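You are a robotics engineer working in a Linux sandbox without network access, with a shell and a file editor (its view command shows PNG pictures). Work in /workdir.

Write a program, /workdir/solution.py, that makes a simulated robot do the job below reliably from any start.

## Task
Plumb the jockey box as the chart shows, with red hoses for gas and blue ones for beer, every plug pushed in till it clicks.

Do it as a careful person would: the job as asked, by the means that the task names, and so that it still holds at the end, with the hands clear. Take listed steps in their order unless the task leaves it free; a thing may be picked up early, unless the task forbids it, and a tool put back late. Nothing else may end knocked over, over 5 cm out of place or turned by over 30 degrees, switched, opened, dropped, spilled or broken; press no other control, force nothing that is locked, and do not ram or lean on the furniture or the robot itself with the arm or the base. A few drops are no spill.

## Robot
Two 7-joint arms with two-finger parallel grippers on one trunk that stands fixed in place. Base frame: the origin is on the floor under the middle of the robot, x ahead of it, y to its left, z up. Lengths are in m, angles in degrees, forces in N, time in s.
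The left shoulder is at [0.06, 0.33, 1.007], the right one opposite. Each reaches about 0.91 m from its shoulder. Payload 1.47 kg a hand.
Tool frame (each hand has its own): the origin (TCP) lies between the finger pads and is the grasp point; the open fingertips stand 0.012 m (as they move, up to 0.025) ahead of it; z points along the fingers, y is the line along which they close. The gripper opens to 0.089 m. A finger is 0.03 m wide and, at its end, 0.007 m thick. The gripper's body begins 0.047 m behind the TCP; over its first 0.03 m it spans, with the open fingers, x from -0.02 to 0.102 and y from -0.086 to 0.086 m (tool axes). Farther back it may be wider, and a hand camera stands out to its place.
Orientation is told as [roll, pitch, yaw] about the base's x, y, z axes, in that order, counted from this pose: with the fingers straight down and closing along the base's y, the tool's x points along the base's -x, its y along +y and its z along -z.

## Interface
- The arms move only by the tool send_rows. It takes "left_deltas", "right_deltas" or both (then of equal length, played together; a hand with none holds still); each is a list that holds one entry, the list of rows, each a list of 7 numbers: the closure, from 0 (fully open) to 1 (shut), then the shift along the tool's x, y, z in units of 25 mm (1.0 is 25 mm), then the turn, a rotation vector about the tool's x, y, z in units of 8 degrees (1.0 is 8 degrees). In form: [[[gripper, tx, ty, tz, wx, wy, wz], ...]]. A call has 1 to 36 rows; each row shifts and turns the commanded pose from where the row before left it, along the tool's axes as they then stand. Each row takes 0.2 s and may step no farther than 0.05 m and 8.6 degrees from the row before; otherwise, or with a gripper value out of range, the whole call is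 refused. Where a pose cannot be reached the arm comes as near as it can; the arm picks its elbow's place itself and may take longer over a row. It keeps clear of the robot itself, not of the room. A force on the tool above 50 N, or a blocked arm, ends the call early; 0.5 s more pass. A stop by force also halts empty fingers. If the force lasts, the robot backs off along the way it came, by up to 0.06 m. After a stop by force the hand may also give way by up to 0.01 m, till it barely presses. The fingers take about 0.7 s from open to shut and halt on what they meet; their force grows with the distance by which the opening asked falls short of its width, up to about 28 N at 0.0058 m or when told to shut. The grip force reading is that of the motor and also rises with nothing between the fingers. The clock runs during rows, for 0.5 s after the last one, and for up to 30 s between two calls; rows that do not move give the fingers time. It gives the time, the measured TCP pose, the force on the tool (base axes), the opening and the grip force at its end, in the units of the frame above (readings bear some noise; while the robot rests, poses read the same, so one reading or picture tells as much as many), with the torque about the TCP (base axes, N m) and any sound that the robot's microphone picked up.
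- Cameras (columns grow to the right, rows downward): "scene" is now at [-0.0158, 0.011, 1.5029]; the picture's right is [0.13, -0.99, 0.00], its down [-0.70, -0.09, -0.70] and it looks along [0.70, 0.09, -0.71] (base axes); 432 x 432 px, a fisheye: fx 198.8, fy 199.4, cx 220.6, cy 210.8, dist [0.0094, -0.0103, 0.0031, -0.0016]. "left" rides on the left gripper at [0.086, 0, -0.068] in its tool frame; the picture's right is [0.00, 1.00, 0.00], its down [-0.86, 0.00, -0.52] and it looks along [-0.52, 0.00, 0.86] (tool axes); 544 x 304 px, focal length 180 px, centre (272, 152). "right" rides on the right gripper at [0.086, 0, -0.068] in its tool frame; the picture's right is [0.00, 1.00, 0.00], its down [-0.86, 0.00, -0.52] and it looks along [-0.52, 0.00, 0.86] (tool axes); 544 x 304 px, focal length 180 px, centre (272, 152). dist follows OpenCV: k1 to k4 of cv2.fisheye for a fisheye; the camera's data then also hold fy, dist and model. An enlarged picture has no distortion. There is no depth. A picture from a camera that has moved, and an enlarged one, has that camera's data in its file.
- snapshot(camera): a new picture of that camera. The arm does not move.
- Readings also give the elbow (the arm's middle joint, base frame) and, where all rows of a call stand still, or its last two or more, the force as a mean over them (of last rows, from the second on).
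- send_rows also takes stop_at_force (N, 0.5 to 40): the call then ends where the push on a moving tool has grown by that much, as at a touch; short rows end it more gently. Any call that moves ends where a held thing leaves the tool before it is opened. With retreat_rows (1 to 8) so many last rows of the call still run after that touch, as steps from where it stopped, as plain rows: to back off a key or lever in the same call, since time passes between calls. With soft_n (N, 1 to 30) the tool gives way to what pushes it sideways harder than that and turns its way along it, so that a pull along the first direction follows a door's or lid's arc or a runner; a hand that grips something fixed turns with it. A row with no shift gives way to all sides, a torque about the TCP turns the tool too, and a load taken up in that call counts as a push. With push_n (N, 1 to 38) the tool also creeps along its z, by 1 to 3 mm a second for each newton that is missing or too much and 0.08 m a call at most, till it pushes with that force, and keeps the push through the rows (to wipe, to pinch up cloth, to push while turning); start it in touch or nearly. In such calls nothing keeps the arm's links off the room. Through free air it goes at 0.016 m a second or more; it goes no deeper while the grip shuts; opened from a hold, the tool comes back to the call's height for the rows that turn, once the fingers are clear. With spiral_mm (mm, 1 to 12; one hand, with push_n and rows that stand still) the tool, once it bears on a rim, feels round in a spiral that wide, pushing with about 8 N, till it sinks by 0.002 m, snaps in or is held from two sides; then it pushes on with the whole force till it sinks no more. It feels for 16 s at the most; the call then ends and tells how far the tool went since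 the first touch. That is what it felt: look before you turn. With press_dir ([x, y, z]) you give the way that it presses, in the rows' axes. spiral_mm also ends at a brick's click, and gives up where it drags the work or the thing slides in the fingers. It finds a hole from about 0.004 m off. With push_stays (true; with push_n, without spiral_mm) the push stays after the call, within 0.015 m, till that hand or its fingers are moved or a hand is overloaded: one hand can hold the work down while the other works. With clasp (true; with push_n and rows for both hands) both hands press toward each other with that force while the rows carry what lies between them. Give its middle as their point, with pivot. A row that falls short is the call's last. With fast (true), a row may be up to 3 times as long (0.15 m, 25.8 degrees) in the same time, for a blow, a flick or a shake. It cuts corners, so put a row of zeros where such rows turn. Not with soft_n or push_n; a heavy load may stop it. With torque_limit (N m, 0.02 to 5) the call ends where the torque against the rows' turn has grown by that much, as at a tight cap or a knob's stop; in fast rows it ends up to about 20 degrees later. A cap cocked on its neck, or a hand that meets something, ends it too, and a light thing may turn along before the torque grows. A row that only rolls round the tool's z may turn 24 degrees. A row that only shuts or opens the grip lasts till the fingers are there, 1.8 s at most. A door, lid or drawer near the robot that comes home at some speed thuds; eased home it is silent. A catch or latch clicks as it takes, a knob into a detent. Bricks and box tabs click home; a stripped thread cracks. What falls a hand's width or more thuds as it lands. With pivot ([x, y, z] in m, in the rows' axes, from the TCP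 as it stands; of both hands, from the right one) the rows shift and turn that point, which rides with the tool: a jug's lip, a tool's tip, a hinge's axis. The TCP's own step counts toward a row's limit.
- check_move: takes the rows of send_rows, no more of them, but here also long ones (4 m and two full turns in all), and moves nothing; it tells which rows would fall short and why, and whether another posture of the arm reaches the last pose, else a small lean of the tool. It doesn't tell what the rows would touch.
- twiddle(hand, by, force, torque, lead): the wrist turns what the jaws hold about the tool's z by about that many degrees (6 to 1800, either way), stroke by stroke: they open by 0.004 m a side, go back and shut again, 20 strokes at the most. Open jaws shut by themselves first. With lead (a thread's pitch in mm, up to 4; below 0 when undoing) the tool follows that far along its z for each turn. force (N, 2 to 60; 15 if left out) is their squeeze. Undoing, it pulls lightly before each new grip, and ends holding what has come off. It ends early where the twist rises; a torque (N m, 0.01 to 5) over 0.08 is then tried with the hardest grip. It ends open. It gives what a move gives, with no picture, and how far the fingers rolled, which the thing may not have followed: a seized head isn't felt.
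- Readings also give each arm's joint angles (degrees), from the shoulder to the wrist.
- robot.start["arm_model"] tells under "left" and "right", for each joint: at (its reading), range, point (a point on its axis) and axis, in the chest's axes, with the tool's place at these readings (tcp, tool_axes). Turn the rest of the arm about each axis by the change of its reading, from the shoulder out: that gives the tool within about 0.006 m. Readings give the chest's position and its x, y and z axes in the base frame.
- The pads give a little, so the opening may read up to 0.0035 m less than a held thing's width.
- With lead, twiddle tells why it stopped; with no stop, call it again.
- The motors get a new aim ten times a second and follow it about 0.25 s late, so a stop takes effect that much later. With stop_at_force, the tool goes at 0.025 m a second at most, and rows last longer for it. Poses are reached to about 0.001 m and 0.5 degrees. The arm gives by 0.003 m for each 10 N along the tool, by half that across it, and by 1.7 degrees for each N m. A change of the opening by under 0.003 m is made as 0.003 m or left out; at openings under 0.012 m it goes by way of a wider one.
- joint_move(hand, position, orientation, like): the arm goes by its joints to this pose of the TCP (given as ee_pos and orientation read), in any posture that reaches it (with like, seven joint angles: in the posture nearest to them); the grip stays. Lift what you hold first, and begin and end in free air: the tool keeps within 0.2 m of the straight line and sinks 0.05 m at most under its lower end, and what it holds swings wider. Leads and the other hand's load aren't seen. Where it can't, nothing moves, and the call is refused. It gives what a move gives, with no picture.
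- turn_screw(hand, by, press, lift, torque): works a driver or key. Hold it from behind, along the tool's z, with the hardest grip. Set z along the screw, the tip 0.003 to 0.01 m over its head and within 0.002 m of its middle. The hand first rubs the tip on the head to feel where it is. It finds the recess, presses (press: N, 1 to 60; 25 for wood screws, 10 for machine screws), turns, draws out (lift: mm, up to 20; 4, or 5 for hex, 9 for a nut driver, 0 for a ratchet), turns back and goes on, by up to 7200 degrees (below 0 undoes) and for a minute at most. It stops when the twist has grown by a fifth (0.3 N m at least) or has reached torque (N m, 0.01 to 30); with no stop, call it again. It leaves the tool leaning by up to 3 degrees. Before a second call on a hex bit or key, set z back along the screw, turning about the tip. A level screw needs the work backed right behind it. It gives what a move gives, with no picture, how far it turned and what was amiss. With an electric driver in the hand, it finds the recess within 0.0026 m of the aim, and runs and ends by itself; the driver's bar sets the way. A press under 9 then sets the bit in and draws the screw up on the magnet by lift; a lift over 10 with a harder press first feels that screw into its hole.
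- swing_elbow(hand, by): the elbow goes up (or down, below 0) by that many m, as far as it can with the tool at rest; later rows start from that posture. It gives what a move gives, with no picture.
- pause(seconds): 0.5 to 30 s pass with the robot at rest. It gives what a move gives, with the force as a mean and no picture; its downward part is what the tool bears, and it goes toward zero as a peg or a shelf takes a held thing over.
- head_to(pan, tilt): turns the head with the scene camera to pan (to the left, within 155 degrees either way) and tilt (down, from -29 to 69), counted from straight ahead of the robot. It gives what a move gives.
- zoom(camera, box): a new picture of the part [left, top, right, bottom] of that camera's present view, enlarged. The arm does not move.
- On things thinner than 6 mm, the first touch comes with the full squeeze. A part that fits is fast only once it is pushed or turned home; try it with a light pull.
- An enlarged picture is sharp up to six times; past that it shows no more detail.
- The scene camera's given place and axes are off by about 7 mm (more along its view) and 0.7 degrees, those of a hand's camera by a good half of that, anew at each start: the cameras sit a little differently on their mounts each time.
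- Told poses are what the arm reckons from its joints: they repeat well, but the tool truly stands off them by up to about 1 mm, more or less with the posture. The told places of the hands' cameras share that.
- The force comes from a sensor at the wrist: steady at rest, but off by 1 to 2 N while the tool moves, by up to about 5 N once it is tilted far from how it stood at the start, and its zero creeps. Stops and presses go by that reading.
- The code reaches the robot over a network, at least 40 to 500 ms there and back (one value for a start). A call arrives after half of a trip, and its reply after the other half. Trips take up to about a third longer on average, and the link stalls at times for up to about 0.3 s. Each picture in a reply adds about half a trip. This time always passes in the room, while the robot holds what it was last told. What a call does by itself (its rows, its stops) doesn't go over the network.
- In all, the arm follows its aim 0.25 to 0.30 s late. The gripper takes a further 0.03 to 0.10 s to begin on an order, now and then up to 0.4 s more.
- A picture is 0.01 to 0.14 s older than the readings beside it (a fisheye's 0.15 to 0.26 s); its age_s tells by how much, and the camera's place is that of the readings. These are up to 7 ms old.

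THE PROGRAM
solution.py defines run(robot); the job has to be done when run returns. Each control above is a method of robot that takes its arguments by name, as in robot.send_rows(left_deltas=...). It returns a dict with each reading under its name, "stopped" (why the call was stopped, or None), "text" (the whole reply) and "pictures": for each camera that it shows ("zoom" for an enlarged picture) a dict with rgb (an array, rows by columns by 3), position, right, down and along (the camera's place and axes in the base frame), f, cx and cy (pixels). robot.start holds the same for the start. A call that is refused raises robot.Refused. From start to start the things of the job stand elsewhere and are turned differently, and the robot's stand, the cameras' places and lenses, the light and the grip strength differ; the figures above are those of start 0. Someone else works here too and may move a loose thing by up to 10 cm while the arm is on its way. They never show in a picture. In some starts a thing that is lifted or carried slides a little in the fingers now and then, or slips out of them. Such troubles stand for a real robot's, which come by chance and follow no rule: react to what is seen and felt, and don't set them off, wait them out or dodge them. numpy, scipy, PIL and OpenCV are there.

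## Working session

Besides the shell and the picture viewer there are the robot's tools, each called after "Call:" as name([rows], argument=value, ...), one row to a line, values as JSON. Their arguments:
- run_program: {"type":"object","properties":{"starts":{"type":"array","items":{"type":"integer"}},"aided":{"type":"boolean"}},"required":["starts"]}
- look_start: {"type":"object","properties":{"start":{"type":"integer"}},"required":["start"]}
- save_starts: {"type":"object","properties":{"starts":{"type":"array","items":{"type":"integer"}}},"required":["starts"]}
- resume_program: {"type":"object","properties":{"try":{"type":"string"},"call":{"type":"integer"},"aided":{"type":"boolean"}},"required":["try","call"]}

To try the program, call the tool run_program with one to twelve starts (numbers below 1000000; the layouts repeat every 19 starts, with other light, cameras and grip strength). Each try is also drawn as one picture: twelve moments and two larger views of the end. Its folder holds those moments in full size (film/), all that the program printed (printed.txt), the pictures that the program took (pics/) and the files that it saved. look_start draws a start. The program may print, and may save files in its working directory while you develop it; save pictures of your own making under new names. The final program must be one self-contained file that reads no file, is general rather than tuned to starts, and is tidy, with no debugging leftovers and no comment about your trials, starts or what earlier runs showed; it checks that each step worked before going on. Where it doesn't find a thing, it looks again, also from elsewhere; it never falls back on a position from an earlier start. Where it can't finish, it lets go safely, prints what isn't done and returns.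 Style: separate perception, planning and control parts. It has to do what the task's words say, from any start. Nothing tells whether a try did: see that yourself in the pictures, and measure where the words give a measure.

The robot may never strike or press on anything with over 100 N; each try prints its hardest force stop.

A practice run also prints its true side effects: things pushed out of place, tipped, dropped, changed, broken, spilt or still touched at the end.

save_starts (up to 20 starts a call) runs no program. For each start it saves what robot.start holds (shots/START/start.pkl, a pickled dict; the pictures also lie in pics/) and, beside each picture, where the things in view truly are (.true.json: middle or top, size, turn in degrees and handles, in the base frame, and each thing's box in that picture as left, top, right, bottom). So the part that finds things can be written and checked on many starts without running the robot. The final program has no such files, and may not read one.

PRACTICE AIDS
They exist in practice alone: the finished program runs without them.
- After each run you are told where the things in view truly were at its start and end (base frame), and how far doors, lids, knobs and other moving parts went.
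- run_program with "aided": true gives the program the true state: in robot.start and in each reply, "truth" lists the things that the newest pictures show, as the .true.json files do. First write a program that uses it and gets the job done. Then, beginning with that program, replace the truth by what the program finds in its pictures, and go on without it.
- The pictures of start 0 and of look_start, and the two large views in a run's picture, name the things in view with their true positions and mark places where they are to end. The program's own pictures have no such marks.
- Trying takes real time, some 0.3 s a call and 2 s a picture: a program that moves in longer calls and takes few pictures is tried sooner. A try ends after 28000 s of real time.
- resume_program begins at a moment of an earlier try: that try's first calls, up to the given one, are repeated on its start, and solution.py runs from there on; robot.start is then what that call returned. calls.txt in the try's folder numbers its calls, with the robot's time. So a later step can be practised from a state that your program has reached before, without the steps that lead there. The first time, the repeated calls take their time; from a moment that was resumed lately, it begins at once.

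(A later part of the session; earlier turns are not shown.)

```bash
cd /workdir && cat src/5_plans.py
```

```text
# ---- Taking hold ---------------------------------------------------------------------

CRUISE_HEIGHT = 0.32
HOVER_HEIGHT = 0.05
CARRY_HEIGHT = 0.22
SWING_HEIGHT = 0.24
LOOK_GAP = 0.04
# How far a held plug may be from the socket of its other end, and how far apart the tips of a stretched hose lie.
TAUT, STRETCHED = 0.57, 0.752
# How much of a hose, from the tip of its plug on, stands straight out of a socket.
STUB = 0.17
PLUG_OPENINGS = (0.032, 0.027, 0.023)
HOSE_OPENINGS = (0.026, 0.018)
# How a hand may stand over what it takes: (turn from the way that the plug points, lean, roll).
FOR_SOCKET = {kind: [(0, lean, roll) for lean in leans for roll in (0, -0.16, 0.16)] for kind, leans in LEANS.items()}
FOR_PLUG_SHIFT = [(flip, 0.17 * (not roll), roll) for flip in (0, np.pi) for roll in (0, -0.16, 0.16, -0.3, 0.3, -0.42, 0.42)]
FOR_HOSE_SHIFT = [(flip, 0, roll) for flip in (0, np.pi) for roll in (0, -0.2, 0.2)]


@dataclass(eq=False)
class Grasp:
    """A way to take a plug, or (with no plug) to take its hose `behind` the plug."""
    hand: str
    colour: str
    pose: np.ndarray
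    flip: float
    opening: float
    plug: Plug = None
    behind: float = 0.0
    cost: float = 0.0
    approach: list = None

    @property
    def lead(self):
        """How far ahead of the fingers the hose follows where they point."""
        return min(self.behind, 0.13)

    @property
    def rise(self):
        """How high the hand has to be for the plug to be off the table."""
        return 0.04 + 0.5 * self.lead

    @property
    def hover(self):
        return moved(self.pose, HOVER_HEIGHT * rising(self.pose))

    @property
    def grip(self):
        return Grip.at(self.pose, fingertip_drop(self.pose, self.opening))


def can_face(yaw, hand):
    """Whether the hand's wrist may be able to take this yaw."""
    return -60 < SIDE[hand] * np.degrees(yaw) < 320


def can_reach(pose, hand):
    return can_face(pose[3], hand) and extension(pose, hand) < 0.63 and stretch(pose, hand) > 0.17


def aloft(pose, hand, bench):
    """The pose above this one from which the hand travels, drawn in where the arm is short."""
    shoulder = shoulder_of(hand)[:2]
    reach = np.clip(stretch(pose, hand), 0.26, 0.55)
    return pose_at(np.r_[shoulder + reach * unit(pose[:2] - shoulder), bench.table + CRUISE_HEIGHT], pose[3], -0.15)


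def has_approach(grasp, bench):
    """Find a way from the waiting place to just over a grasp; False if the hand has no room there."""
    if grasp.approach is None:
        top = aloft(grasp.pose, grasp.hand, bench)
        ways = ([moved(top, [-back, 0, 0]), moved(grasp.hover, [-back / 3, 0, 0.04]), grasp.hover] for back in (0, 0.05, 0.1))
        grasp.approach = next((way for way in ways if way_is_clear([park_pose(grasp.hand)] + way + [grasp.pose], bench,
                                                                   opening=grasp.opening)), [])
    return bool(grasp.approach)


def grasps_at(point, axis, openings, others, stances, hands, survey, bench, **what):
    """The ways for these hands to close their fingers round what lies at this point along this axis.

    The upper finger of a hand that is well rolled passes over a hose that lies beside a plug.
    """
    rooms, over_hoses = (finger_rooms(point, bearing(axis), things) for things in (others, others[others[:, 2] > bench.table + 0.007]))
    over_hoses = np.where(rooms > 0.009, over_hoses - BODY_RADIUS, rooms)
    for hand, (flip, lean, roll), turns in itertools.product(hands, stances, (-1, 0, 1)):
        pose = pose_at(point, bearing(axis) + flip + 2 * np.pi * turns, -lean, roll)
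        room = np.where(np.array([1, -1]) * roll * np.cos(flip) > 0.25, over_hoses, rooms).min()
        opening = next((opening for opening in openings[bool(roll):] if opening / 2 + 0.008 < room), None)
        misses = bench.missed(pose)
        if not opening or misses > 1 or not can_reach(pose, hand) or bench.inside(point) < 0.012:
            continue
        hindered = overhang(point, pose[3], survey.strands, bench)
        if hindered < BLOCKED and clearance(pose, bench, opening)[0] > 0.004:
            yield Grasp(hand, pose=pose, flip=flip, opening=opening, **what,
                        cost=8 * (openings[0] - opening) + 0.6 * abs(roll) + 0.5 * abs(lean - stances[0][1]) * (not roll) + hindered
                        + 0.1 * misses + max(stretch(point, hand) - 0.5, 0) + 0.03 * abs(SIDE[hand] * pose[3] - np.pi / 2))


def clutter_round(plug, survey):
    """All that lies on the table but the plug itself."""
    offset = survey.clutter - plug.face
    along, across = offset @ plug.axis, offset @ np.cross(UP, plug.axis)
    own = (np.abs(across) < 0.016) & (along > BODY_END - 0.012) & (along < 0.012)
    others = [other.at(run) for other in survey.plugs if other is not plug for run in np.arange(BODY_END, STEM_END, 0.003)]
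    paths = [hose.path for hose in survey.hoses if hose is not survey.hose_of(plug)]
    return np.vstack([survey.clutter[~own], np.reshape(others, (-1, 3))] + paths)


def clutter_beside(hose, survey):
    """All that lies on the table but this hose and its plugs."""
    own = hose.spots
    widths = np.where(np.arange(len(own)) < len(hose.path), 0.008, 0.016)
    distances, nearest = cKDTree(own[:, :2]).query(survey.clutter[:, :2])
    return np.vstack([survey.clutter[distances > widths[nearest]]] + [other.path for other in survey.hoses if other is not hose])


def plug_grasps(plug, stances, survey, bench, hands=HANDS):
    """The ways to take a plug straight from the table, the best first."""
    if not isinstance(plug, Plug):
        return []
    grasps = grasps_at(plug.at(HOLD_DISTANCE), plug.axis, PLUG_OPENINGS, clutter_round(plug, survey), stances, hands,
                       survey, bench, colour=plug.colour, plug=plug)
    return sorted((grasp for grasp in grasps if has_approach(grasp, bench)), key=lambda grasp: grasp.cost)


def hose_grasps(hose, end, survey, bench, hands):
    """The ways to take a hose near one end."""
    path, others = hose.path_from(end), clutter_beside(hose, survey)
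    run = arc_lengths(path)
    for distance in np.arange(0.025, min(run[-1] - 0.02, HOSE_LENGTH / 2 - hose.hidden(end)), 0.015):
        ahead, point, back = (path[np.searchsorted(run, distance + shift)] for shift in (-0.015, 0, 0.015))
        behind = distance + hose.hidden(end) + HOLD_DISTANCE - FERRULE_END
        for grasp in grasps_at(point, heading(bearing(ahead - back)), HOSE_OPENINGS, others, FOR_HOSE_SHIFT, hands,
                               survey, bench, colour=hose.colour, behind=behind):
            grasp.cost += 0.25 + 4 * behind
            yield grasp


# ---- Carrying ------------------------------------------------------------------------

@dataclass(eq=False)
class Errand:
    """One hand's part of a plan: take hold, lift (in step with the other hand, if that has a
    part too), and carry to a socket or to a place on the table."""
    grasp: Grasp
    lift: list
    carry: list
    socket: Socket = None
    tipping: "Tipping" = None

    @property
    def waypoints(self):
        end = [self.grasp.grip.pose_before(self.socket, self.carry[-1], -STEM_END - 0.008)] if self.socket else []
        return self.grasp.approach + [self.grasp.pose] + self.lift + self.carry + end


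def lifted(grasp, rise, back):
    """The pose to which a hand rises from a grasp, drawing back along the hose and coming upright."""
    away = min(2 * rise, 0.1) * (rising(grasp.pose) - UP) - back * heading(grasp.pose[3] + grasp.flip)
    return pose_at(grasp.pose[:3] + rise * UP + away, *grasp.pose[3:5])


def has_room_at(socket, grip, like, hand, bench):
    way = [grip.pose_before(socket, like, gap) for gap in (LOOK_GAP, -STEM_END)]
    return extension(way[1], hand) < 0.615 and way_is_clear(way, bench)


def ways_to_panel(start, grip, hand, socket, bench):
    """Ways to a socket of the regulator or the box, the plainest first."""
    for roll in sorted(np.linspace(-0.9, 0.9, 13), key=abs):
        like = pose_at(socket.point, bearing(socket.fixture.back), 0, roll)
        if abs(like[3] - start[3]) < np.radians(280) and has_room_at(socket, grip, like, hand, bench):
            staged = moved(grip.pose_before(socket, like, LOOK_GAP + 0.025), 0.02 * UP)
            for share, back in ((0.7, 0.02), (0.7, 0.07), (0.2, 0.07), (0.2, 0.14)):
                middle = moved(start + share * (staged - start), [-back, 0, 0.02])
                yield [middle, staged, grip.pose_before(socket, like, LOOK_GAP)]


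def ways_to_keg(start, grip, hand, socket, bench):
    """Ways to a socket on a keg; the hand tips over while it points across, where the wrist turns freely."""
    for angle in (120, 105, 135, 90, 150, 160, 170, 75, 185):
        like = pose_at(socket.point, SIDE[hand] * np.radians(angle))
        if has_room_at(socket, grip, like, hand, bench):
            over = grip.pose_before(socket, like, LOOK_GAP)
            for back in (0.08, 0.15):
                middle = pose_at(over[:3] + [-back, 0, 0.03], SIDE[hand] * np.radians(min(angle, 120)), 0.75 * over[4])
                yield [middle, moved(over, [-0.02, 0, 0.03]), over]


def way_to(socket, start, grip, hand, bench, tether=None):
    """The best clear way to a socket that leaves slack in a hose tied at `tether`; None if there is none."""
    ways = (ways_to_keg if socket.on_keg else ways_to_panel)(start, grip, hand, socket, bench)
    if bench.misses:
        ways = sorted(ways, key=lambda way: bench.missed(way[-1]))
    return next((way for way in ways if is_slack([start] + way, tether) and way_is_clear([start] + way, bench, loaded=True)), None)


def is_slack(way, tether):
    if tether is None:
        return True
    spans = [np.linalg.norm(pose[:3] - tether) for pose in way]
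    return max(spans) <= max(spans[0], TAUT)


def tether_of(hose):
    return hose.anchor and hose.anchor.at(FERRULE_END)


def lifting_ways(hose, grasps, waiting, survey, bench):
    """Ways on which both hands raise a hose, round the front of any that arch over it, till the second is at `waiting`."""
    side, waiting = SIDE[grasps[1].hand], np.r_[waiting, bench.table + CARRY_HEIGHT]
    ends = [pose_at(point, SIDE[grasp.hand] * np.pi / 2, grasp.pose[4])
            for grasp, point in zip(grasps, (waiting - [0, 0.5 * side, 0], waiting))]
    firsts = [lifted(grasp, 0.05, 0.015) for grasp in grasps]
    middle = np.mean(firsts, 0)[:3]

    def stage(span, front, height):
        share = min(span / np.linalg.norm(firsts[0][:3] - firsts[1][:3]), 1)
        points = [middle + share * (first[:3] - middle) for first in firsts]
        return [pose_at([max(min(point[0], front), 0.22), point[1], bench.table + height], *first[3:5])
                for point, first in zip(points, firsts)]

    routes = [[stage(0.56, max(first[0] for first in firsts) - back, CARRY_HEIGHT)] for back in (0.0, 0.04, 0.08)]
    front = survey.strands[:, 0].min(initial=np.inf) - 0.05
    if front < hose.path[:, 0].max():
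        routes.insert(0, [stage(0.63, front, 0.15), stage(0.58, front, CARRY_HEIGHT + 0.08)])
    for route in routes:
        ways = [list(way) for way in zip(firsts, *route, ends)]
        if all(way_is_clear([grasp.pose] + way, bench, loaded=True) and keeps_off([grasp.pose] + way, survey.strands)
               for grasp, way in zip(grasps, ways)):
            yield ways


def liftings(hose, hands, kinds, waiting, survey, bench):
    """Grasps of these hands on both plugs of a hose, fit for sockets of these kinds, and ways to lift it."""
    if not all(isinstance(end, Plug) for end in hose.ends) or abs(hose.path[0, 1] - hose.path[-1, 1]) < 0.2:
        return
    plugs = sorted(hose.ends, key=lambda plug: SIDE[hands[1]] * plug.face[1])
    choices = [plug_grasps(plug, FOR_SOCKET[kind], survey, bench, [hand]) for plug, kind, hand in zip(plugs, kinds, hands)]
    for grasps in sorted(itertools.product(*choices), key=lambda pair: pair[0].cost + pair[1].cost):
        yield from ((grasps, lifts) for lifts in itertools.islice(lifting_ways(hose, grasps, waiting, survey, bench), 2))


def hands_for(panel, bench):
    """The hand away from the keg that belongs to this socket, and the one on its side."""
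    return HANDS[::-1] if bench.keg_socket(panel).point[1] > panel.point[1] else HANDS


def two_handed_plans(hose, panel, survey, bench):
    """Plans that take a hose by both its plugs and connect it, first at the panel, then at the keg."""
    keg, hands = bench.keg_socket(panel), hands_for(panel, bench)
    waiting = (keg.point[0] - 0.19, panel.point[1] + SIDE[hands[1]] * min(abs(keg.point[1] - panel.point[1]) + 0.1, 0.42))
    for grasps, lifts in liftings(hose, hands, (panel.fixture.kind, "keg"), waiting, survey, bench):
        carries = [way_to(socket, lift[-1], grasp.grip, grasp.hand, bench, tether) for grasp, lift, socket, tether
                   in zip(grasps, lifts, (panel, keg), (lifts[1][-1][:3], panel.at(FERRULE_END)))]
        if all(carries):
            yield [Errand(*parts) for parts in zip(grasps, lifts, carries, (panel, keg))]


def relay_plans(hose, panel, survey, bench):
    """Plans for a panel that only the hand on the keg's side reaches: the other lays its plug down for that hand."""
    waiting = panel.point[:2] - [0.2, 0]
    for (far, near), lifts in liftings(hose, hands_for(panel, bench), ("keg", panel.fixture.kind), waiting, survey, bench):
        carry = way_to(panel, lifts[1][-1], near.grip, near.hand, bench, lifts[0][-1][:3])
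        for aside in itertools.islice(ways_aside(far, lifts[0][-1], panel, survey, bench), 2 if carry else 0):
            yield [Errand(near, lifts[1], carry, panel), Errand(far, lifts[0], aside)]


def one_handed_plans(hose, end, socket, survey, bench):
    """Plans that take one plug and push it into this socket."""
    for grasp in plug_grasps(end, FOR_SOCKET[socket.fixture.kind], survey, bench):
        lift = lifted(grasp, 0.12 if socket.on_keg else 0.06, 0.025)
        way = way_to(socket, lift, grasp.grip, grasp.hand, bench, tether_of(hose))
        if way and way_is_clear([grasp.pose, lift], bench) and keeps_off([grasp.pose, lift, way[0]], survey.strands):
            yield [Errand(grasp, [lift], way, socket)]


# ---- Looking ahead -------------------------------------------------------------------
# Here a hose is a line of points from one plug's tip to the other's. Lines come in stacks, so
# that many ways in which a hose might lie are weighed at once.

def plugs_on(lines):
    """Where the plug at the start of each of these lines is held, and the way that it points."""
    outward = unit((lines[:, 0] - lines[:, 5]) * [1, 1, 0])
    return lines[:, 0] - (STEM_END - HOLD_DISTANCE) * outward, np.arctan2(outward[:, 1], outward[:, 0])


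def taking_costs(lines, hand, bench):
    """How hard it is for this hand to take the plug at the start of each line, other hoses aside.

    At about BLOCKED it has to be shifted first, and at twice that it can only be drawn away by its hose.
< truncated lines 294-340 >
...f hose is shifted else hose.line(hose.ends[0])[None] for hose in self.hoses}
        ends = {hose: sorted([line, line[:, ::-1]], key=lambda end: -end[:, 0, 1].mean()) for hose, line in lines.items()}
        arches = {None: survey.strands, **{panel: expected_course(panel, bench) for panel in self.panels}}
        self.taking = {hose: sum(taking_costs(end, hand, bench) for end, hand in zip(ends[hose], HANDS)) for hose in self.hoses}
        self.crowded, self.burdened, self.hindered = {}, {}, {}
        for hose, other in itertools.permutations(self.hoses, 2):
            is_under = other in hose.under
            if shifted in (hose, other) and (lays.high or not (is_under or hose in other.under)):
                is_under = other is shifted
            self.crowded[hose, other] = np.array([crowding(end, lines[other]) for end in ends[hose]])
            self.burdened[hose, other] = burden(lines[other], lines[hose]) if is_under else 0
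        for hose, (panel, strands) in itertools.product(self.hoses, arches.items()):
            depth = np.maximum(lines[hose][..., 0].mean(1) - strands[:, 0].min(initial=np.inf), 0)
            self.hindered[hose, panel] = np.array([hindrance(*plugs_on(end), strands, bench) for end in ends[hose]] + [1.2 * depth])

    def difficulty(self, hose, panel, later, built):
        """Of each colour the long connection should come first, as the short one bows out over more of the table."""
        longer = any(other.colour == panel.colour and other not in built and span_of(other, self.bench) > span_of(panel, self.bench)
                     for other in self.panels)
        return (self.taking[hose] * (1.5 if built else 1) + highest(self.crowded[hose, other] for other in later).sum(0)
                + highest(weight * self.hindered[hose, arch] for arch, weight in zip((None,) + built, self.ARCH_WEIGHTS)).sum(0)
                + sum(self.burdened[hose, other] for other in later) + 2 * BLOCKED * longer)

    def beginnings(self):
        """For each hose and socket to begin with, the cost of the easiest order."""
        costs = {}
        for hoses, panels in itertools.product(itertools.permutations(self.hoses), itertools.permutations(self.panels, len(self.hoses))):
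            if hoses and all(hose.colour == panel.colour for hose, panel in zip(hoses, panels)):
                cost = sum(self.difficulty(hoses[i], panels[i], hoses[i + 1:], panels[:i]) for i in range(len(hoses)))
                costs[hoses[0], panels[0]] = np.minimum(cost, costs.get((hoses[0], panels[0]), np.inf))
        return costs

    def cost(self):
        return np.min(list(self.beginnings().values()), axis=0)


# ---- Moving a hose to a better place -------------------------------------------------

@dataclass
class Lays:
    """Ways in which a hose may lie once one end has been laid down anew: its lines from that end, and
    the roots from which it runs straight there.

    Held low, a hose is drawn along its own course. Held `high`, it stretches out, and its other plug comes
    straight toward the hand. Either way it has to be pulled; pushed back along itself, it bulges and springs.
    """
    high: bool
    lines: np.ndarray
    roots: np.ndarray
    costs: np.ndarray

    @classmethod
    def of(cls, line, high, anchored, survey, bench):
        tips = np.array(list(itertools.product(np.arange(0.2, 0.72, 0.015), np.arange(-0.68, 0.69, 0.02), [bench.table + BODY_RADIUS])))
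        length, travel = arc_lengths(line)[-1], np.linalg.norm(tips - line[0], axis=1)
        fixed = STUB * anchored
        reaches = np.minimum(0.33 + travel + (high or anchored), length - fixed)
        roots = points_along(line, reaches)
        spans = np.linalg.norm(tips - roots, axis=1)
        slack = (STRETCHED - fixed - 0.05 * anchored if high or anchored else np.linalg.norm(line[0] - roots, axis=1)) - spans
        runs = np.linspace(0, STRETCHED if high or anchored else length, LINE_POINTS)[:, None]
        lines = np.where((runs < spans)[..., None], tips + runs[..., None] * unit(roots - tips), points_along(line, reaches + runs - spans))
        good = (travel > 0.04) & (bench.inside(tips) > 0.03) & (slack > 0 if anchored else slack < 0.03)
        lays = cls(high, lines.swapaxes(0, 1), roots, 0.07 * travel + (1 + anchored) * np.maximum(slack - 0.01, 0)).only(good)
        near_part = lays.lines[:, :50:3]
        lays.costs += ramp(distance_to_fixtures(near_part, bench).min(1), 0.03, 0)
        return lays.only(cKDTree(survey.strands[:, :2]).query(near_part[..., :2])[0].min(1) > 0.02 * high - 0.001)

    def only(self, rows):
        return Lays(self.high, self.lines[rows], self.roots[rows], self.costs[rows])

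    def holds(self, grasp, start):
        """The poses of a hand with this grasp that lay the end down, and the effort to get there from `start`."""
        points, yaws = plugs_on(self.lines)
        points, turns = points - grasp.lead * heading(yaws), wrap(yaws + grasp.flip - start[3])
        travel = np.linalg.norm((points - start[:3])[:, :2], axis=1)
        return (np.column_stack(np.broadcast_arrays(*points.T, start[3] + turns, grasp.pose[4], 0)),
                self.costs + 0.03 * np.abs(turns) + (not self.high) * (0.02 + 0.2 * travel + grasp.lead)
                + 2 * np.maximum(stretch(points, grasp.hand) - 0.58, 0))


def swing(grasp, lift, pose, root, bench):
    """Waypoints on which a hand raises a hose, swings it about `root` into line with a pose, and draws it there."""
    def raised(like, span):
        offset = (like[:3] - root) * [1, 1, 0]
        spot = root + (min(np.linalg.norm(offset), span) - 0.07) * unit(offset)
        return pose_at(np.r_[spot[:2], bench.table + SWING_HEIGHT], like[3], pose[4])

    return [raised(lift, np.inf), raised(pose, STRETCHED - STEM_END + HOLD_DISTANCE - grasp.lead), raised(pose, np.inf)]


def way_down(grasp, pose):
    """The last waypoints before a hand lays a hose down at this pose; they lay its dangling end out."""
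    return [moved(pose, grasp.rise * UP + 0.3 * grasp.lead * heading(pose[3] + grasp.flip)), moved(pose, 0.012 * UP)]


def can_lay(grasp, way, tether, survey, bench):
    return (all(can_face(pose[3], grasp.hand) for pose in way) and is_slack(way, tether)
            and way_is_clear(way, bench, loaded=True, opening=grasp.opening) and keeps_off(way, survey.strands))


def free_end_costs(lines, hose, anchor, survey, bench):
    """How hard it is to take the free plug of a hose that is plugged in at `anchor`, for each of these lines."""
    others = (crowding(lines, other.line(other.ends[0])[None]) for other in survey.hoses if other is not hose)
    return (taking_costs(lines, hands_for(anchor, bench)[1], bench)
            + highest(others)[0] + hindrance(*plugs_on(lines), survey.strands, bench))


def ways_aside(grasp, start, anchor, survey, bench):
    """Ways to lay down a held plug whose hose has been plugged in at `anchor`, the best first."""
    lays = Lays.of(np.array([start[:3], anchor.at(STEM_END - STUB), anchor.at(STEM_END)]), False, True, survey, bench)
    poses, efforts = lays.holds(grasp, start)
    costs = efforts + free_end_costs(lays.lines, survey.hose_of(grasp.plug), anchor, survey, bench)
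    ways = (way_down(grasp, pose) for pose in poses[np.argsort(costs)[:200]])
    return itertools.islice((way for way in ways if can_lay(grasp, [start] + way, anchor.at(FERRULE_END), survey, bench)), 10)


@dataclass
class Shift:
    """A way to lay a hose down anew: how hard the job is after it, what it takes, and how far it moves each end."""
    hose: Hose
    grasp: Grasp
    pose: np.ndarray
    root: np.ndarray
    after: float
    effort: float
    moves: dict

    def plans(self, survey, bench):
        """Its plan, if the hand has room for it."""
        grasp = self.grasp
        lift = lifted(grasp, grasp.rise, 0.005 + 0.1 * grasp.lead)
        way = ([] if self.root is None else swing(grasp, lift, self.pose, self.root, bench)) + way_down(grasp, self.pose)
        if (has_approach(grasp, bench) and way_is_clear([grasp.pose, lift], bench) and keeps_off([grasp.pose, lift], survey.strands)
                and can_lay(grasp, [lift] + way, tether_of(self.hose), survey, bench)):
            yield [Errand(grasp, [lift], way)]


def shifts_by(hose, end, survey, bench, hands=HANDS, least=0.0):
    """The best shifts of a hose by this end that move its other end by `least` or more."""
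    grasps = plug_grasps(end, FOR_PLUG_SHIFT, survey, bench, hands) + list(hose_grasps(hose, end, survey, bench, hands))
    grasps, line = sorted(grasps, key=lambda grasp: grasp.cost)[:24], hose.line(end)
    can_rise = not hose.anchor and cKDTree(survey.strands[:, :2]).query(line[:45, :2])[0].min() > 0.02
    for high in {False, bool(can_rise)}:
        lays = Lays.of(line, high, bool(hose.anchor), survey, bench)
        lays = lays.only(np.linalg.norm(lays.lines[:, -1] - line[-1], axis=1) >= least)
        if not grasps or not len(lays.lines):
            continue
        after = (free_end_costs(lays.lines, hose, hose.anchor, survey, bench) if hose.anchor
                 else Outlook(survey, bench, hose, lays).cost())
        upset = 0.1 + high * sum(0.4 * burden(other.line(other.ends[0])[None], line[None])[0] for other in hose.under)
        for grasp in grasps:
            poses, efforts = lays.holds(grasp, grasp.pose)
            for i in np.argsort(after + efforts)[[0, 3, 10, 30, 80]] if len(poses) > 80 else range(0, len(poses), 16):
                moves = dict(zip((end, hose.other(end)), np.linalg.norm((lays.lines[i] - line)[[0, -1], :2], axis=1)))
                yield Shift(hose, grasp, poses[i], lays.roots[i] if high else None, after[i], upset + efforts[i] + 0.4 * grasp.cost, moves)


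# ---- A hose under a keg --------------------------------------------------------------

@dataclass
class Tipping:
    """How a hand takes a keg by the block on its top, and the arc from upright on which it tips it back."""
    hand: str
    keg: Fixture
    approach: list
    arc: list
    back: list
    upright: np.ndarray

    @property
    def waypoints(self):
        return self.approach + self.back + self.arc[:1]


def tipping_of(keg, rim_distance, bench):
    """Tip a keg till a plug can pass under it, so far from the point of the rim that it stands on."""
    hand, lean = HANDS[int(keg.middle[1] < 0)], bench.lean_of(keg)
    hinge = np.cross(UP, keg.back)
    pivot = keg.middle + turn(lean * hinge) @ (KEG_RADIUS * keg.back - KINDS["keg"][2] * UP)
    grip = (KEG_BLOCK_OFFSET - KEG_RADIUS) * keg.back + (KINDS["keg"][2] - 0.01) * UP

    def holding(angle):
        return pose_at(pivot + turn(angle * hinge) @ grip, bearing(keg.back) + SIDE[hand] * np.pi / 2, 0.6, SIDE[hand] * angle)

    angles = np.linspace(0, np.arcsin(min(0.026 / rim_distance, 0.35)), 8)
    over = moved(holding(lean), 0.06 * UP)
    return Tipping(hand, keg, [aloft(over, hand, bench), over, holding(lean)], [holding(angle) for angle in angles],
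                   [holding(angle) for angle in angles if angle > lean], pivot + (keg.points - pivot) @ turn(lean * hinge))


def keg_on(hose, bench):
    """The keg that stands on a hose, if any."""
    return next((keg for keg in bench.kegs if np.linalg.norm((hose.path - keg.middle)[:, :2], axis=1).min()
                 < KEG_RADIUS - 0.006 + min(0.5 * bench.lean_of(keg), 0.012)), None)


def unpinning_plans(hose, keg, survey, bench):
    """Plans in which one hand tips a keg and the other draws the hose out from under it."""
    stuck = min(hose.ends, key=lambda end: np.linalg.norm(hose.path_from(end)[0] - keg.middle))
    line = hose.line(stuck)
    away = np.linalg.norm((line - keg.middle)[:, :2], axis=1)
    tipping = tipping_of(keg, KEG_RADIUS + (keg.middle - line[away.argmin()]) @ keg.back, bench)
    shifts = shifts_by(hose, hose.other(stuck), survey, bench, set(HANDS) - {tipping.hand}, arc_lengths(line)[away < KEG_RADIUS + 0.02][-1])
    for shift in sorted(shifts, key=lambda shift: shift.after + shift.effort):
        yield from ([replace(errand, tipping=tipping)] for errand, in shift.plans(survey, bench))


# ---- What to do next -----------------------------------------------------------------

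def shifting_options(hose, now, survey, bench):
    """Costs and plans of the shifts that make the job easier than it is `now`, or at least move a plug that cannot be taken.

    A hose that hangs over the table's edge is taken by that end.
    """
    ends = [end for end in hose.ends if not isinstance(end, Socket)]
    hanging = [end for end in ends if bench.inside(hose.line(end)[:30]).min() < -0.04]
    stuck = [end for end in ends if not plug_grasps(end, FOR_SOCKET["box"], survey, bench)]
    for end in hanging or ends:
        for shift in shifts_by(hose, end, survey, bench):
            if shift.after < now - 0.06:
                yield shift.after + shift.effort, shift.plans(survey, bench)
            elif any(shift.moves[some] > 0.06 for some in stuck or ends):
                yield shift.after + shift.effort + (0.4 if stuck else 1.2), shift.plans(survey, bench)


def best_first(options):
    return (plan for _, some in sorted(options, key=lambda option: option[0]) for plan in itertools.islice(some, 10))


def plans_for(survey, bench, patient):
    """First comes a hose that is plugged in at one end only or lies under a keg; then whatever leaves the easiest job.

    Unless `patient`, hoses are shifted only if none can be connected.
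    """
    for hose in survey.hoses:
        if hose.anchor:
            end = hose.other(hose.anchor)
            yield from one_handed_plans(hose, end, bench.keg_socket(hose.anchor), survey, bench)
            now = free_end_costs(hose.line(end)[None], hose, hose.anchor, survey, bench)[0]
            yield from itertools.islice(best_first(shifting_options(hose, now, survey, bench)), 20)
        elif keg_on(hose, bench):
            yield from itertools.islice(unpinning_plans(hose, keg_on(hose, bench), survey, bench), 20)
    beginnings, options = Outlook(survey, bench).beginnings(), []
    free = [hose for hose in survey.hoses if not hose.anchor and not keg_on(hose, bench)]
    for (hose, panel), (cost,) in beginnings.items():
        if hose in free:
            options += [(cost, two_handed_plans(hose, panel, survey, bench)), (cost + 0.3, relay_plans(hose, panel, survey, bench))]
            options += [(cost + 1.5, one_handed_plans(hose, end, panel, survey, bench)) for end in hose.ends]
    for hose in free:
        options += [(cost + 1.0 * (not patient), some) for cost, some in shifting_options(hose, min(beginnings.values())[0], survey, bench)]
    yield from itertools.islice(best_first(options), 100)


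def plans(survey, bench, patient=True):
    """Every plan worth trying, the best first; the last ones chance pushing a finished hose aside."""
    yield from plans_for(survey, bench, patient)
    if len(survey.strands):
        yield from plans_for(replace(survey, strands=NOTHING), bench, patient)
```

```bash
cd /workdir && ls runs/030_start133 | head -30; sed -n 1,400p runs/030_start133/printed.txt | grep -n -A60 "S7\b\|survey 7\|SURVEY 7" | head -150
```

```text
calls.txt
film
film.png
held01.pkl
held02.pkl
held03.pkl
held04.pkl
held05.pkl
held06.pkl
held07.pkl
held08.pkl
held09.pkl
held10.pkl
held11.pkl
log.txt
pics
printed.txt
scene01.jpg
scene02.jpg
scene03.jpg
scene04.jpg
scene05.jpg
scene06.jpg
scene07.jpg
scene08.jpg
scene09.jpg
scene10.jpg
scene11.jpg
scene12.jpg
scene13.jpg
```

```bash
cd /workdir && sed -n 290,342p src/5_plans.py; cat devtail.py | head -120
```

```text
def taking_costs(lines, hand, bench):
    """How hard it is for this hand to take the plug at the start of each line, other hoses aside.

    At about BLOCKED it has to be shifted first, and at twice that it can only be drawn away by its hose.
    """
    points, yaws = plugs_on(lines)
    reach, inside = stretch(points, hand), bench.inside(points)
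    poses = np.column_stack(np.broadcast_arrays(*points.T[:2], bench.table + BODY_RADIUS, yaws, -LEANS["box"][0], 0))
    return (3 * np.maximum(reach - 0.55, 0) + 3 * np.maximum(0.24 - reach, 0) + 2 * np.maximum(0.07 - inside, 0)
            + 2 * BLOCKED * (ramp(clearance(poses, bench, PLUG_OPENINGS[0]), 0.02, -0.035) + ramp(inside, 0.03, 0.0)))


def gaps(lines, others):
    """How far, seen from above, each point of a line is from the other line."""
    first, second = (some[..., 0] + 1j * some[..., 1] for some in (lines, others))
    return np.abs(first[:, :, None] - second[:, None]).min(2)


def crowding(lines, others):
    """How much another hose, and more so its plugs, is in the way of the fingers at the start of each line."""
    room = np.minimum(gaps(lines[:, 2:6], others), gaps(lines[:, 2:6], others[:, np.r_[1:5, -5:-1]]) - 0.006).min(1)
    return 1.7 * BLOCKED * ramp(room, 0.036, 0.0)


def burden(uppers, lowers):
    """How much of a hose comes up with one that it lies on; one that ends nearby just slides off."""
    runs = np.linspace(0, STRETCHED, LINE_POINTS)
    return 2 * BLOCKED * np.max((gaps(uppers, lowers) < 0.008) * ramp(np.minimum(runs, runs[::-1]), 0, 0.27), axis=1)


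def highest(values):
    return functools.reduce(np.maximum, values, np.zeros((1, 1)))


def span_of(panel, bench):
    return np.linalg.norm(bench.keg_socket(panel).point - panel.point)


class Outlook:
    """How hard it will be to connect the loose hoses, in each order in which that can be done.

    A finished hose arches over the table and the hoses that are still on it. The arches that are there or come
    next count the most, as there is time to get out from under the others.
    """
    ARCH_WEIGHTS = (1.5, 1.5, 0.7, 0.5)

    def __init__(self, survey, bench, shifted=None, lays=None):
        """With `lays`, it is for each of the ways in which the `shifted` hose may come to lie."""
        self.bench, self.hoses = bench, [hose for hose in survey.hoses if not hose.anchor]
        self.panels = [socket for socket in bench.sockets if not socket.on_keg and not socket.filled]
        lines = {hose: lays.lines if hose is shifted else hose.line(hose.ends[0])[None] for hose in self.hoses}
        ends = {hose: sorted([line, line[:, ::-1]], key=lambda end: -end[:, 0, 1].mean()) for hose, line in lines.items()}
        arches = {None: survey.strands, **{panel: expected_course(panel, bench) for panel in self.panels}}


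# ---------------- dev only
import pickle as _pk, time as _t
_LOG=open('log.txt','w') if __name__!='sol' else None
def note(*a):
    s=' '.join(str(x) for x in a)
    if _LOG: _LOG.write(s+'\n'); _LOG.flush()
def trace(h,options):
    r=h.link.reply
    extra=[l for l in r['text'].split('\n') if not l.startswith(('left_','right_','chest','head pan','time_s')) and 'joints allow' not in l and l.strip()]
    n=h.name
    note(f"   t{r['time_s']} {n[0]} {h.point.round(4).tolist()} {r[n+'_orientation']} F{r[n+'_ft_force']} T{r[n+'_torque']} w{r[n+'_width']} q{np.round(r[n+'_joint angles']).astype(int).tolist()}",options or '',extra or '')
def keep(name,obj):
    if _LOG: _pk.dump(obj,open(name+'.pkl','wb'))
def plain(v): return dict(rgb=v.rgb,position=v.position,axes=v.axes,f=v.f,centre=v.centre)
def note_bench(job,sightings,mounts):
    b=job.bench
    note('table',round(b.table,4),[(s[0][0],s[2].kind[:3],s[3] is not None) for s in sightings if s[0]!='scene'])
    note({c:(np.r_[o[:3]*1000,np.degrees(o[3:])]).round(1).tolist() for c,o in mounts.items()})
    for f in b.fixtures: note('  ',f.kind,f.drinks,(f.points*1000).round(1).tolist(),round(np.linalg.norm(f.points[0]-f.points[1])*1000,1))
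_N=[0]
def note_survey(job,top,sv):
    _N[0]+=1
    def nm(e): return 'none' if e is None else (f'P({e.face[0]:.2f},{e.face[1]:.2f},{np.degrees(bearing(e.axis)):.0f},{e.score:.2f})' if isinstance(e,Plug) else f'S({e.fixture.kind[:3]},{e.drink})')
    note(f'SURVEY {_N[0]} call {getattr(job.head.robot,"_n","")}',{},[f'{h.colour[0]} {nm(h.ends[0])}-{nm(h.ends[1])} {arc_lengths(h.path)[-1]:.3f} u{len(h.under)}' for h in sv.hoses])
    if not _LOG: return
    a=top.rgb[:,:,::-1].copy()
    cv2.imwrite(f'top{_N[0]:02d}.png',a)
    for h,c in zip(sv.hoses,[(0,255,255),(255,0,255),(0,255,0),(255,255,255)]):
        cv2.polylines(a,[np.round(top.project(h.path)).astype(np.int32)],False,c,2)
    for p in sv.strands: cv2.circle(a,tuple(np.round(top.project([p[0],p[1],job.bench.table])).astype(int)),2,(0,0,0) if p[2]-job.bench.table<0.045 else (0,140,255),-1)
    for p in sv.plugs:
        u=np.round(top.project([p.at(-0.03),p.at(0.03)])).astype(int); cv2.arrowedLine(a,tuple(u[0]),tuple(u[1]),(0,0,0),2)
    cv2.imwrite(f'sv{_N[0]:02d}.jpg',a)
    b=job.bench
    keep(f'state{_N[0]:02d}',dict(top=dict(plain(top),rgb=None),table=b.table,colour=b.colour,outline=b.outline,fixtures=[(f.kind,f.points,f.drinks) for f in b.fixtures],filled=[s.filled for s in b.sockets],mounts={'scene':job.head.mount,**{n:h.mount for n,h in job.hands.items()}}))
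def plan_text(plan):
    out=[]
    for e in plan:
        g=e.grasp; d=np.degrees
        out.append(f"{g.hand[0].upper()} {g.colour[0]}{'' if g.plug else f' hose{g.behind:.2f}'}({g.pose[0]:.2f},{g.pose[1]:.2f},{d(g.pose[3]):.0f}"+(f",r{d(g.pose[5]):.0f}" if g.pose[5] else '')+(' flip' if g.flip else '')+(' TIP' if e.tipping else '')+(' HI' if not e.socket and len(e.carry)>2 else '')+f") o{g.opening*1000:.0f} -> "
          +(f"{e.socket.fixture.kind[:3]}-{e.socket.drink}@{d(e.carry[-1][3 if e.socket.on_keg else 5]):.0f}" if e.socket else f"({e.carry[-1][0]:.2f},{e.carry[-1][1]:.2f},{d(e.carry[-1][3]):.0f})"))
    return ' & '.join(out)
def note_plan(plan):
    note('PLAN',plan_text(plan))
_H=[0]
def note_held(hand,what,grip,v=None):
    _H[0]+=1
    v=v or hand.view([hand.point],0.03)
    keep(f'held{_H[0]:02d}',dict(view=plain(v),tool=hand.tool,lean=grip.lean,tip=grip.tip.copy(),what=what,width=hand.read('width'),hand=hand.name))
    note(f'   held{_H[0]:02d}',what,(grip.tip*1000).round(1),'call',getattr(hand.robot,'_n',''))
def load_bench(path):
    s=_pk.load(open(path,'rb'))
    b=Bench(s['table'],[Fixture(k,p,d) for k,p,d in s['fixtures']],s['colour'],s['outline'])
    b.sockets=[Socket(f,i) for f in b.fixtures for i in (0,1)]
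    for k,f in zip(b.sockets,s['filled']): k.filled=f
    return b,s
_S=[0,0]
def note_sight(view,grasp,found):
    _S[0]+=1
    if found: note(f'   sight{_S[0]:02d}',((found[0]-grasp.pose[:3])*1000).round(1),np.degrees(found[1]-grasp.pose[3]).round(1))
    else: note(f'   sight{_S[0]:02d} none')
    keep(f'sight{_S[0]:02d}',dict(view=plain(view),pose=grasp.pose,colour=grasp.colour,plug=grasp.plug is not None))
def note_scene(job):
    _S[1]+=1
    a=job.head.robot.zoom(camera='scene',box=[110,105,330,265])['pictures']['zoom']['rgb']
    cv2.imwrite(f'scene{_S[1]:02d}.jpg',a[:,:,::-1]); note(f'   scene{_S[1]:02d} call',getattr(job.head.robot,'_n',''))
def resume_job(robot,d,k):
    robot.start.setdefault('pictures',{})['scene']=robot.snapshot(camera='scene')['pictures']['scene']
    job=Job(robot)
    job.bench,s=load_bench(f'/workdir/runs/{d}/state{k:02d}.pkl')
    job.head.mount=s['mounts']['scene']
    for n,h in job.hands.items(): h.mount=s['mounts'][n]; h.pose=h.here; h.closure=1-h.read('width')/FULL_OPENING
    return job
```

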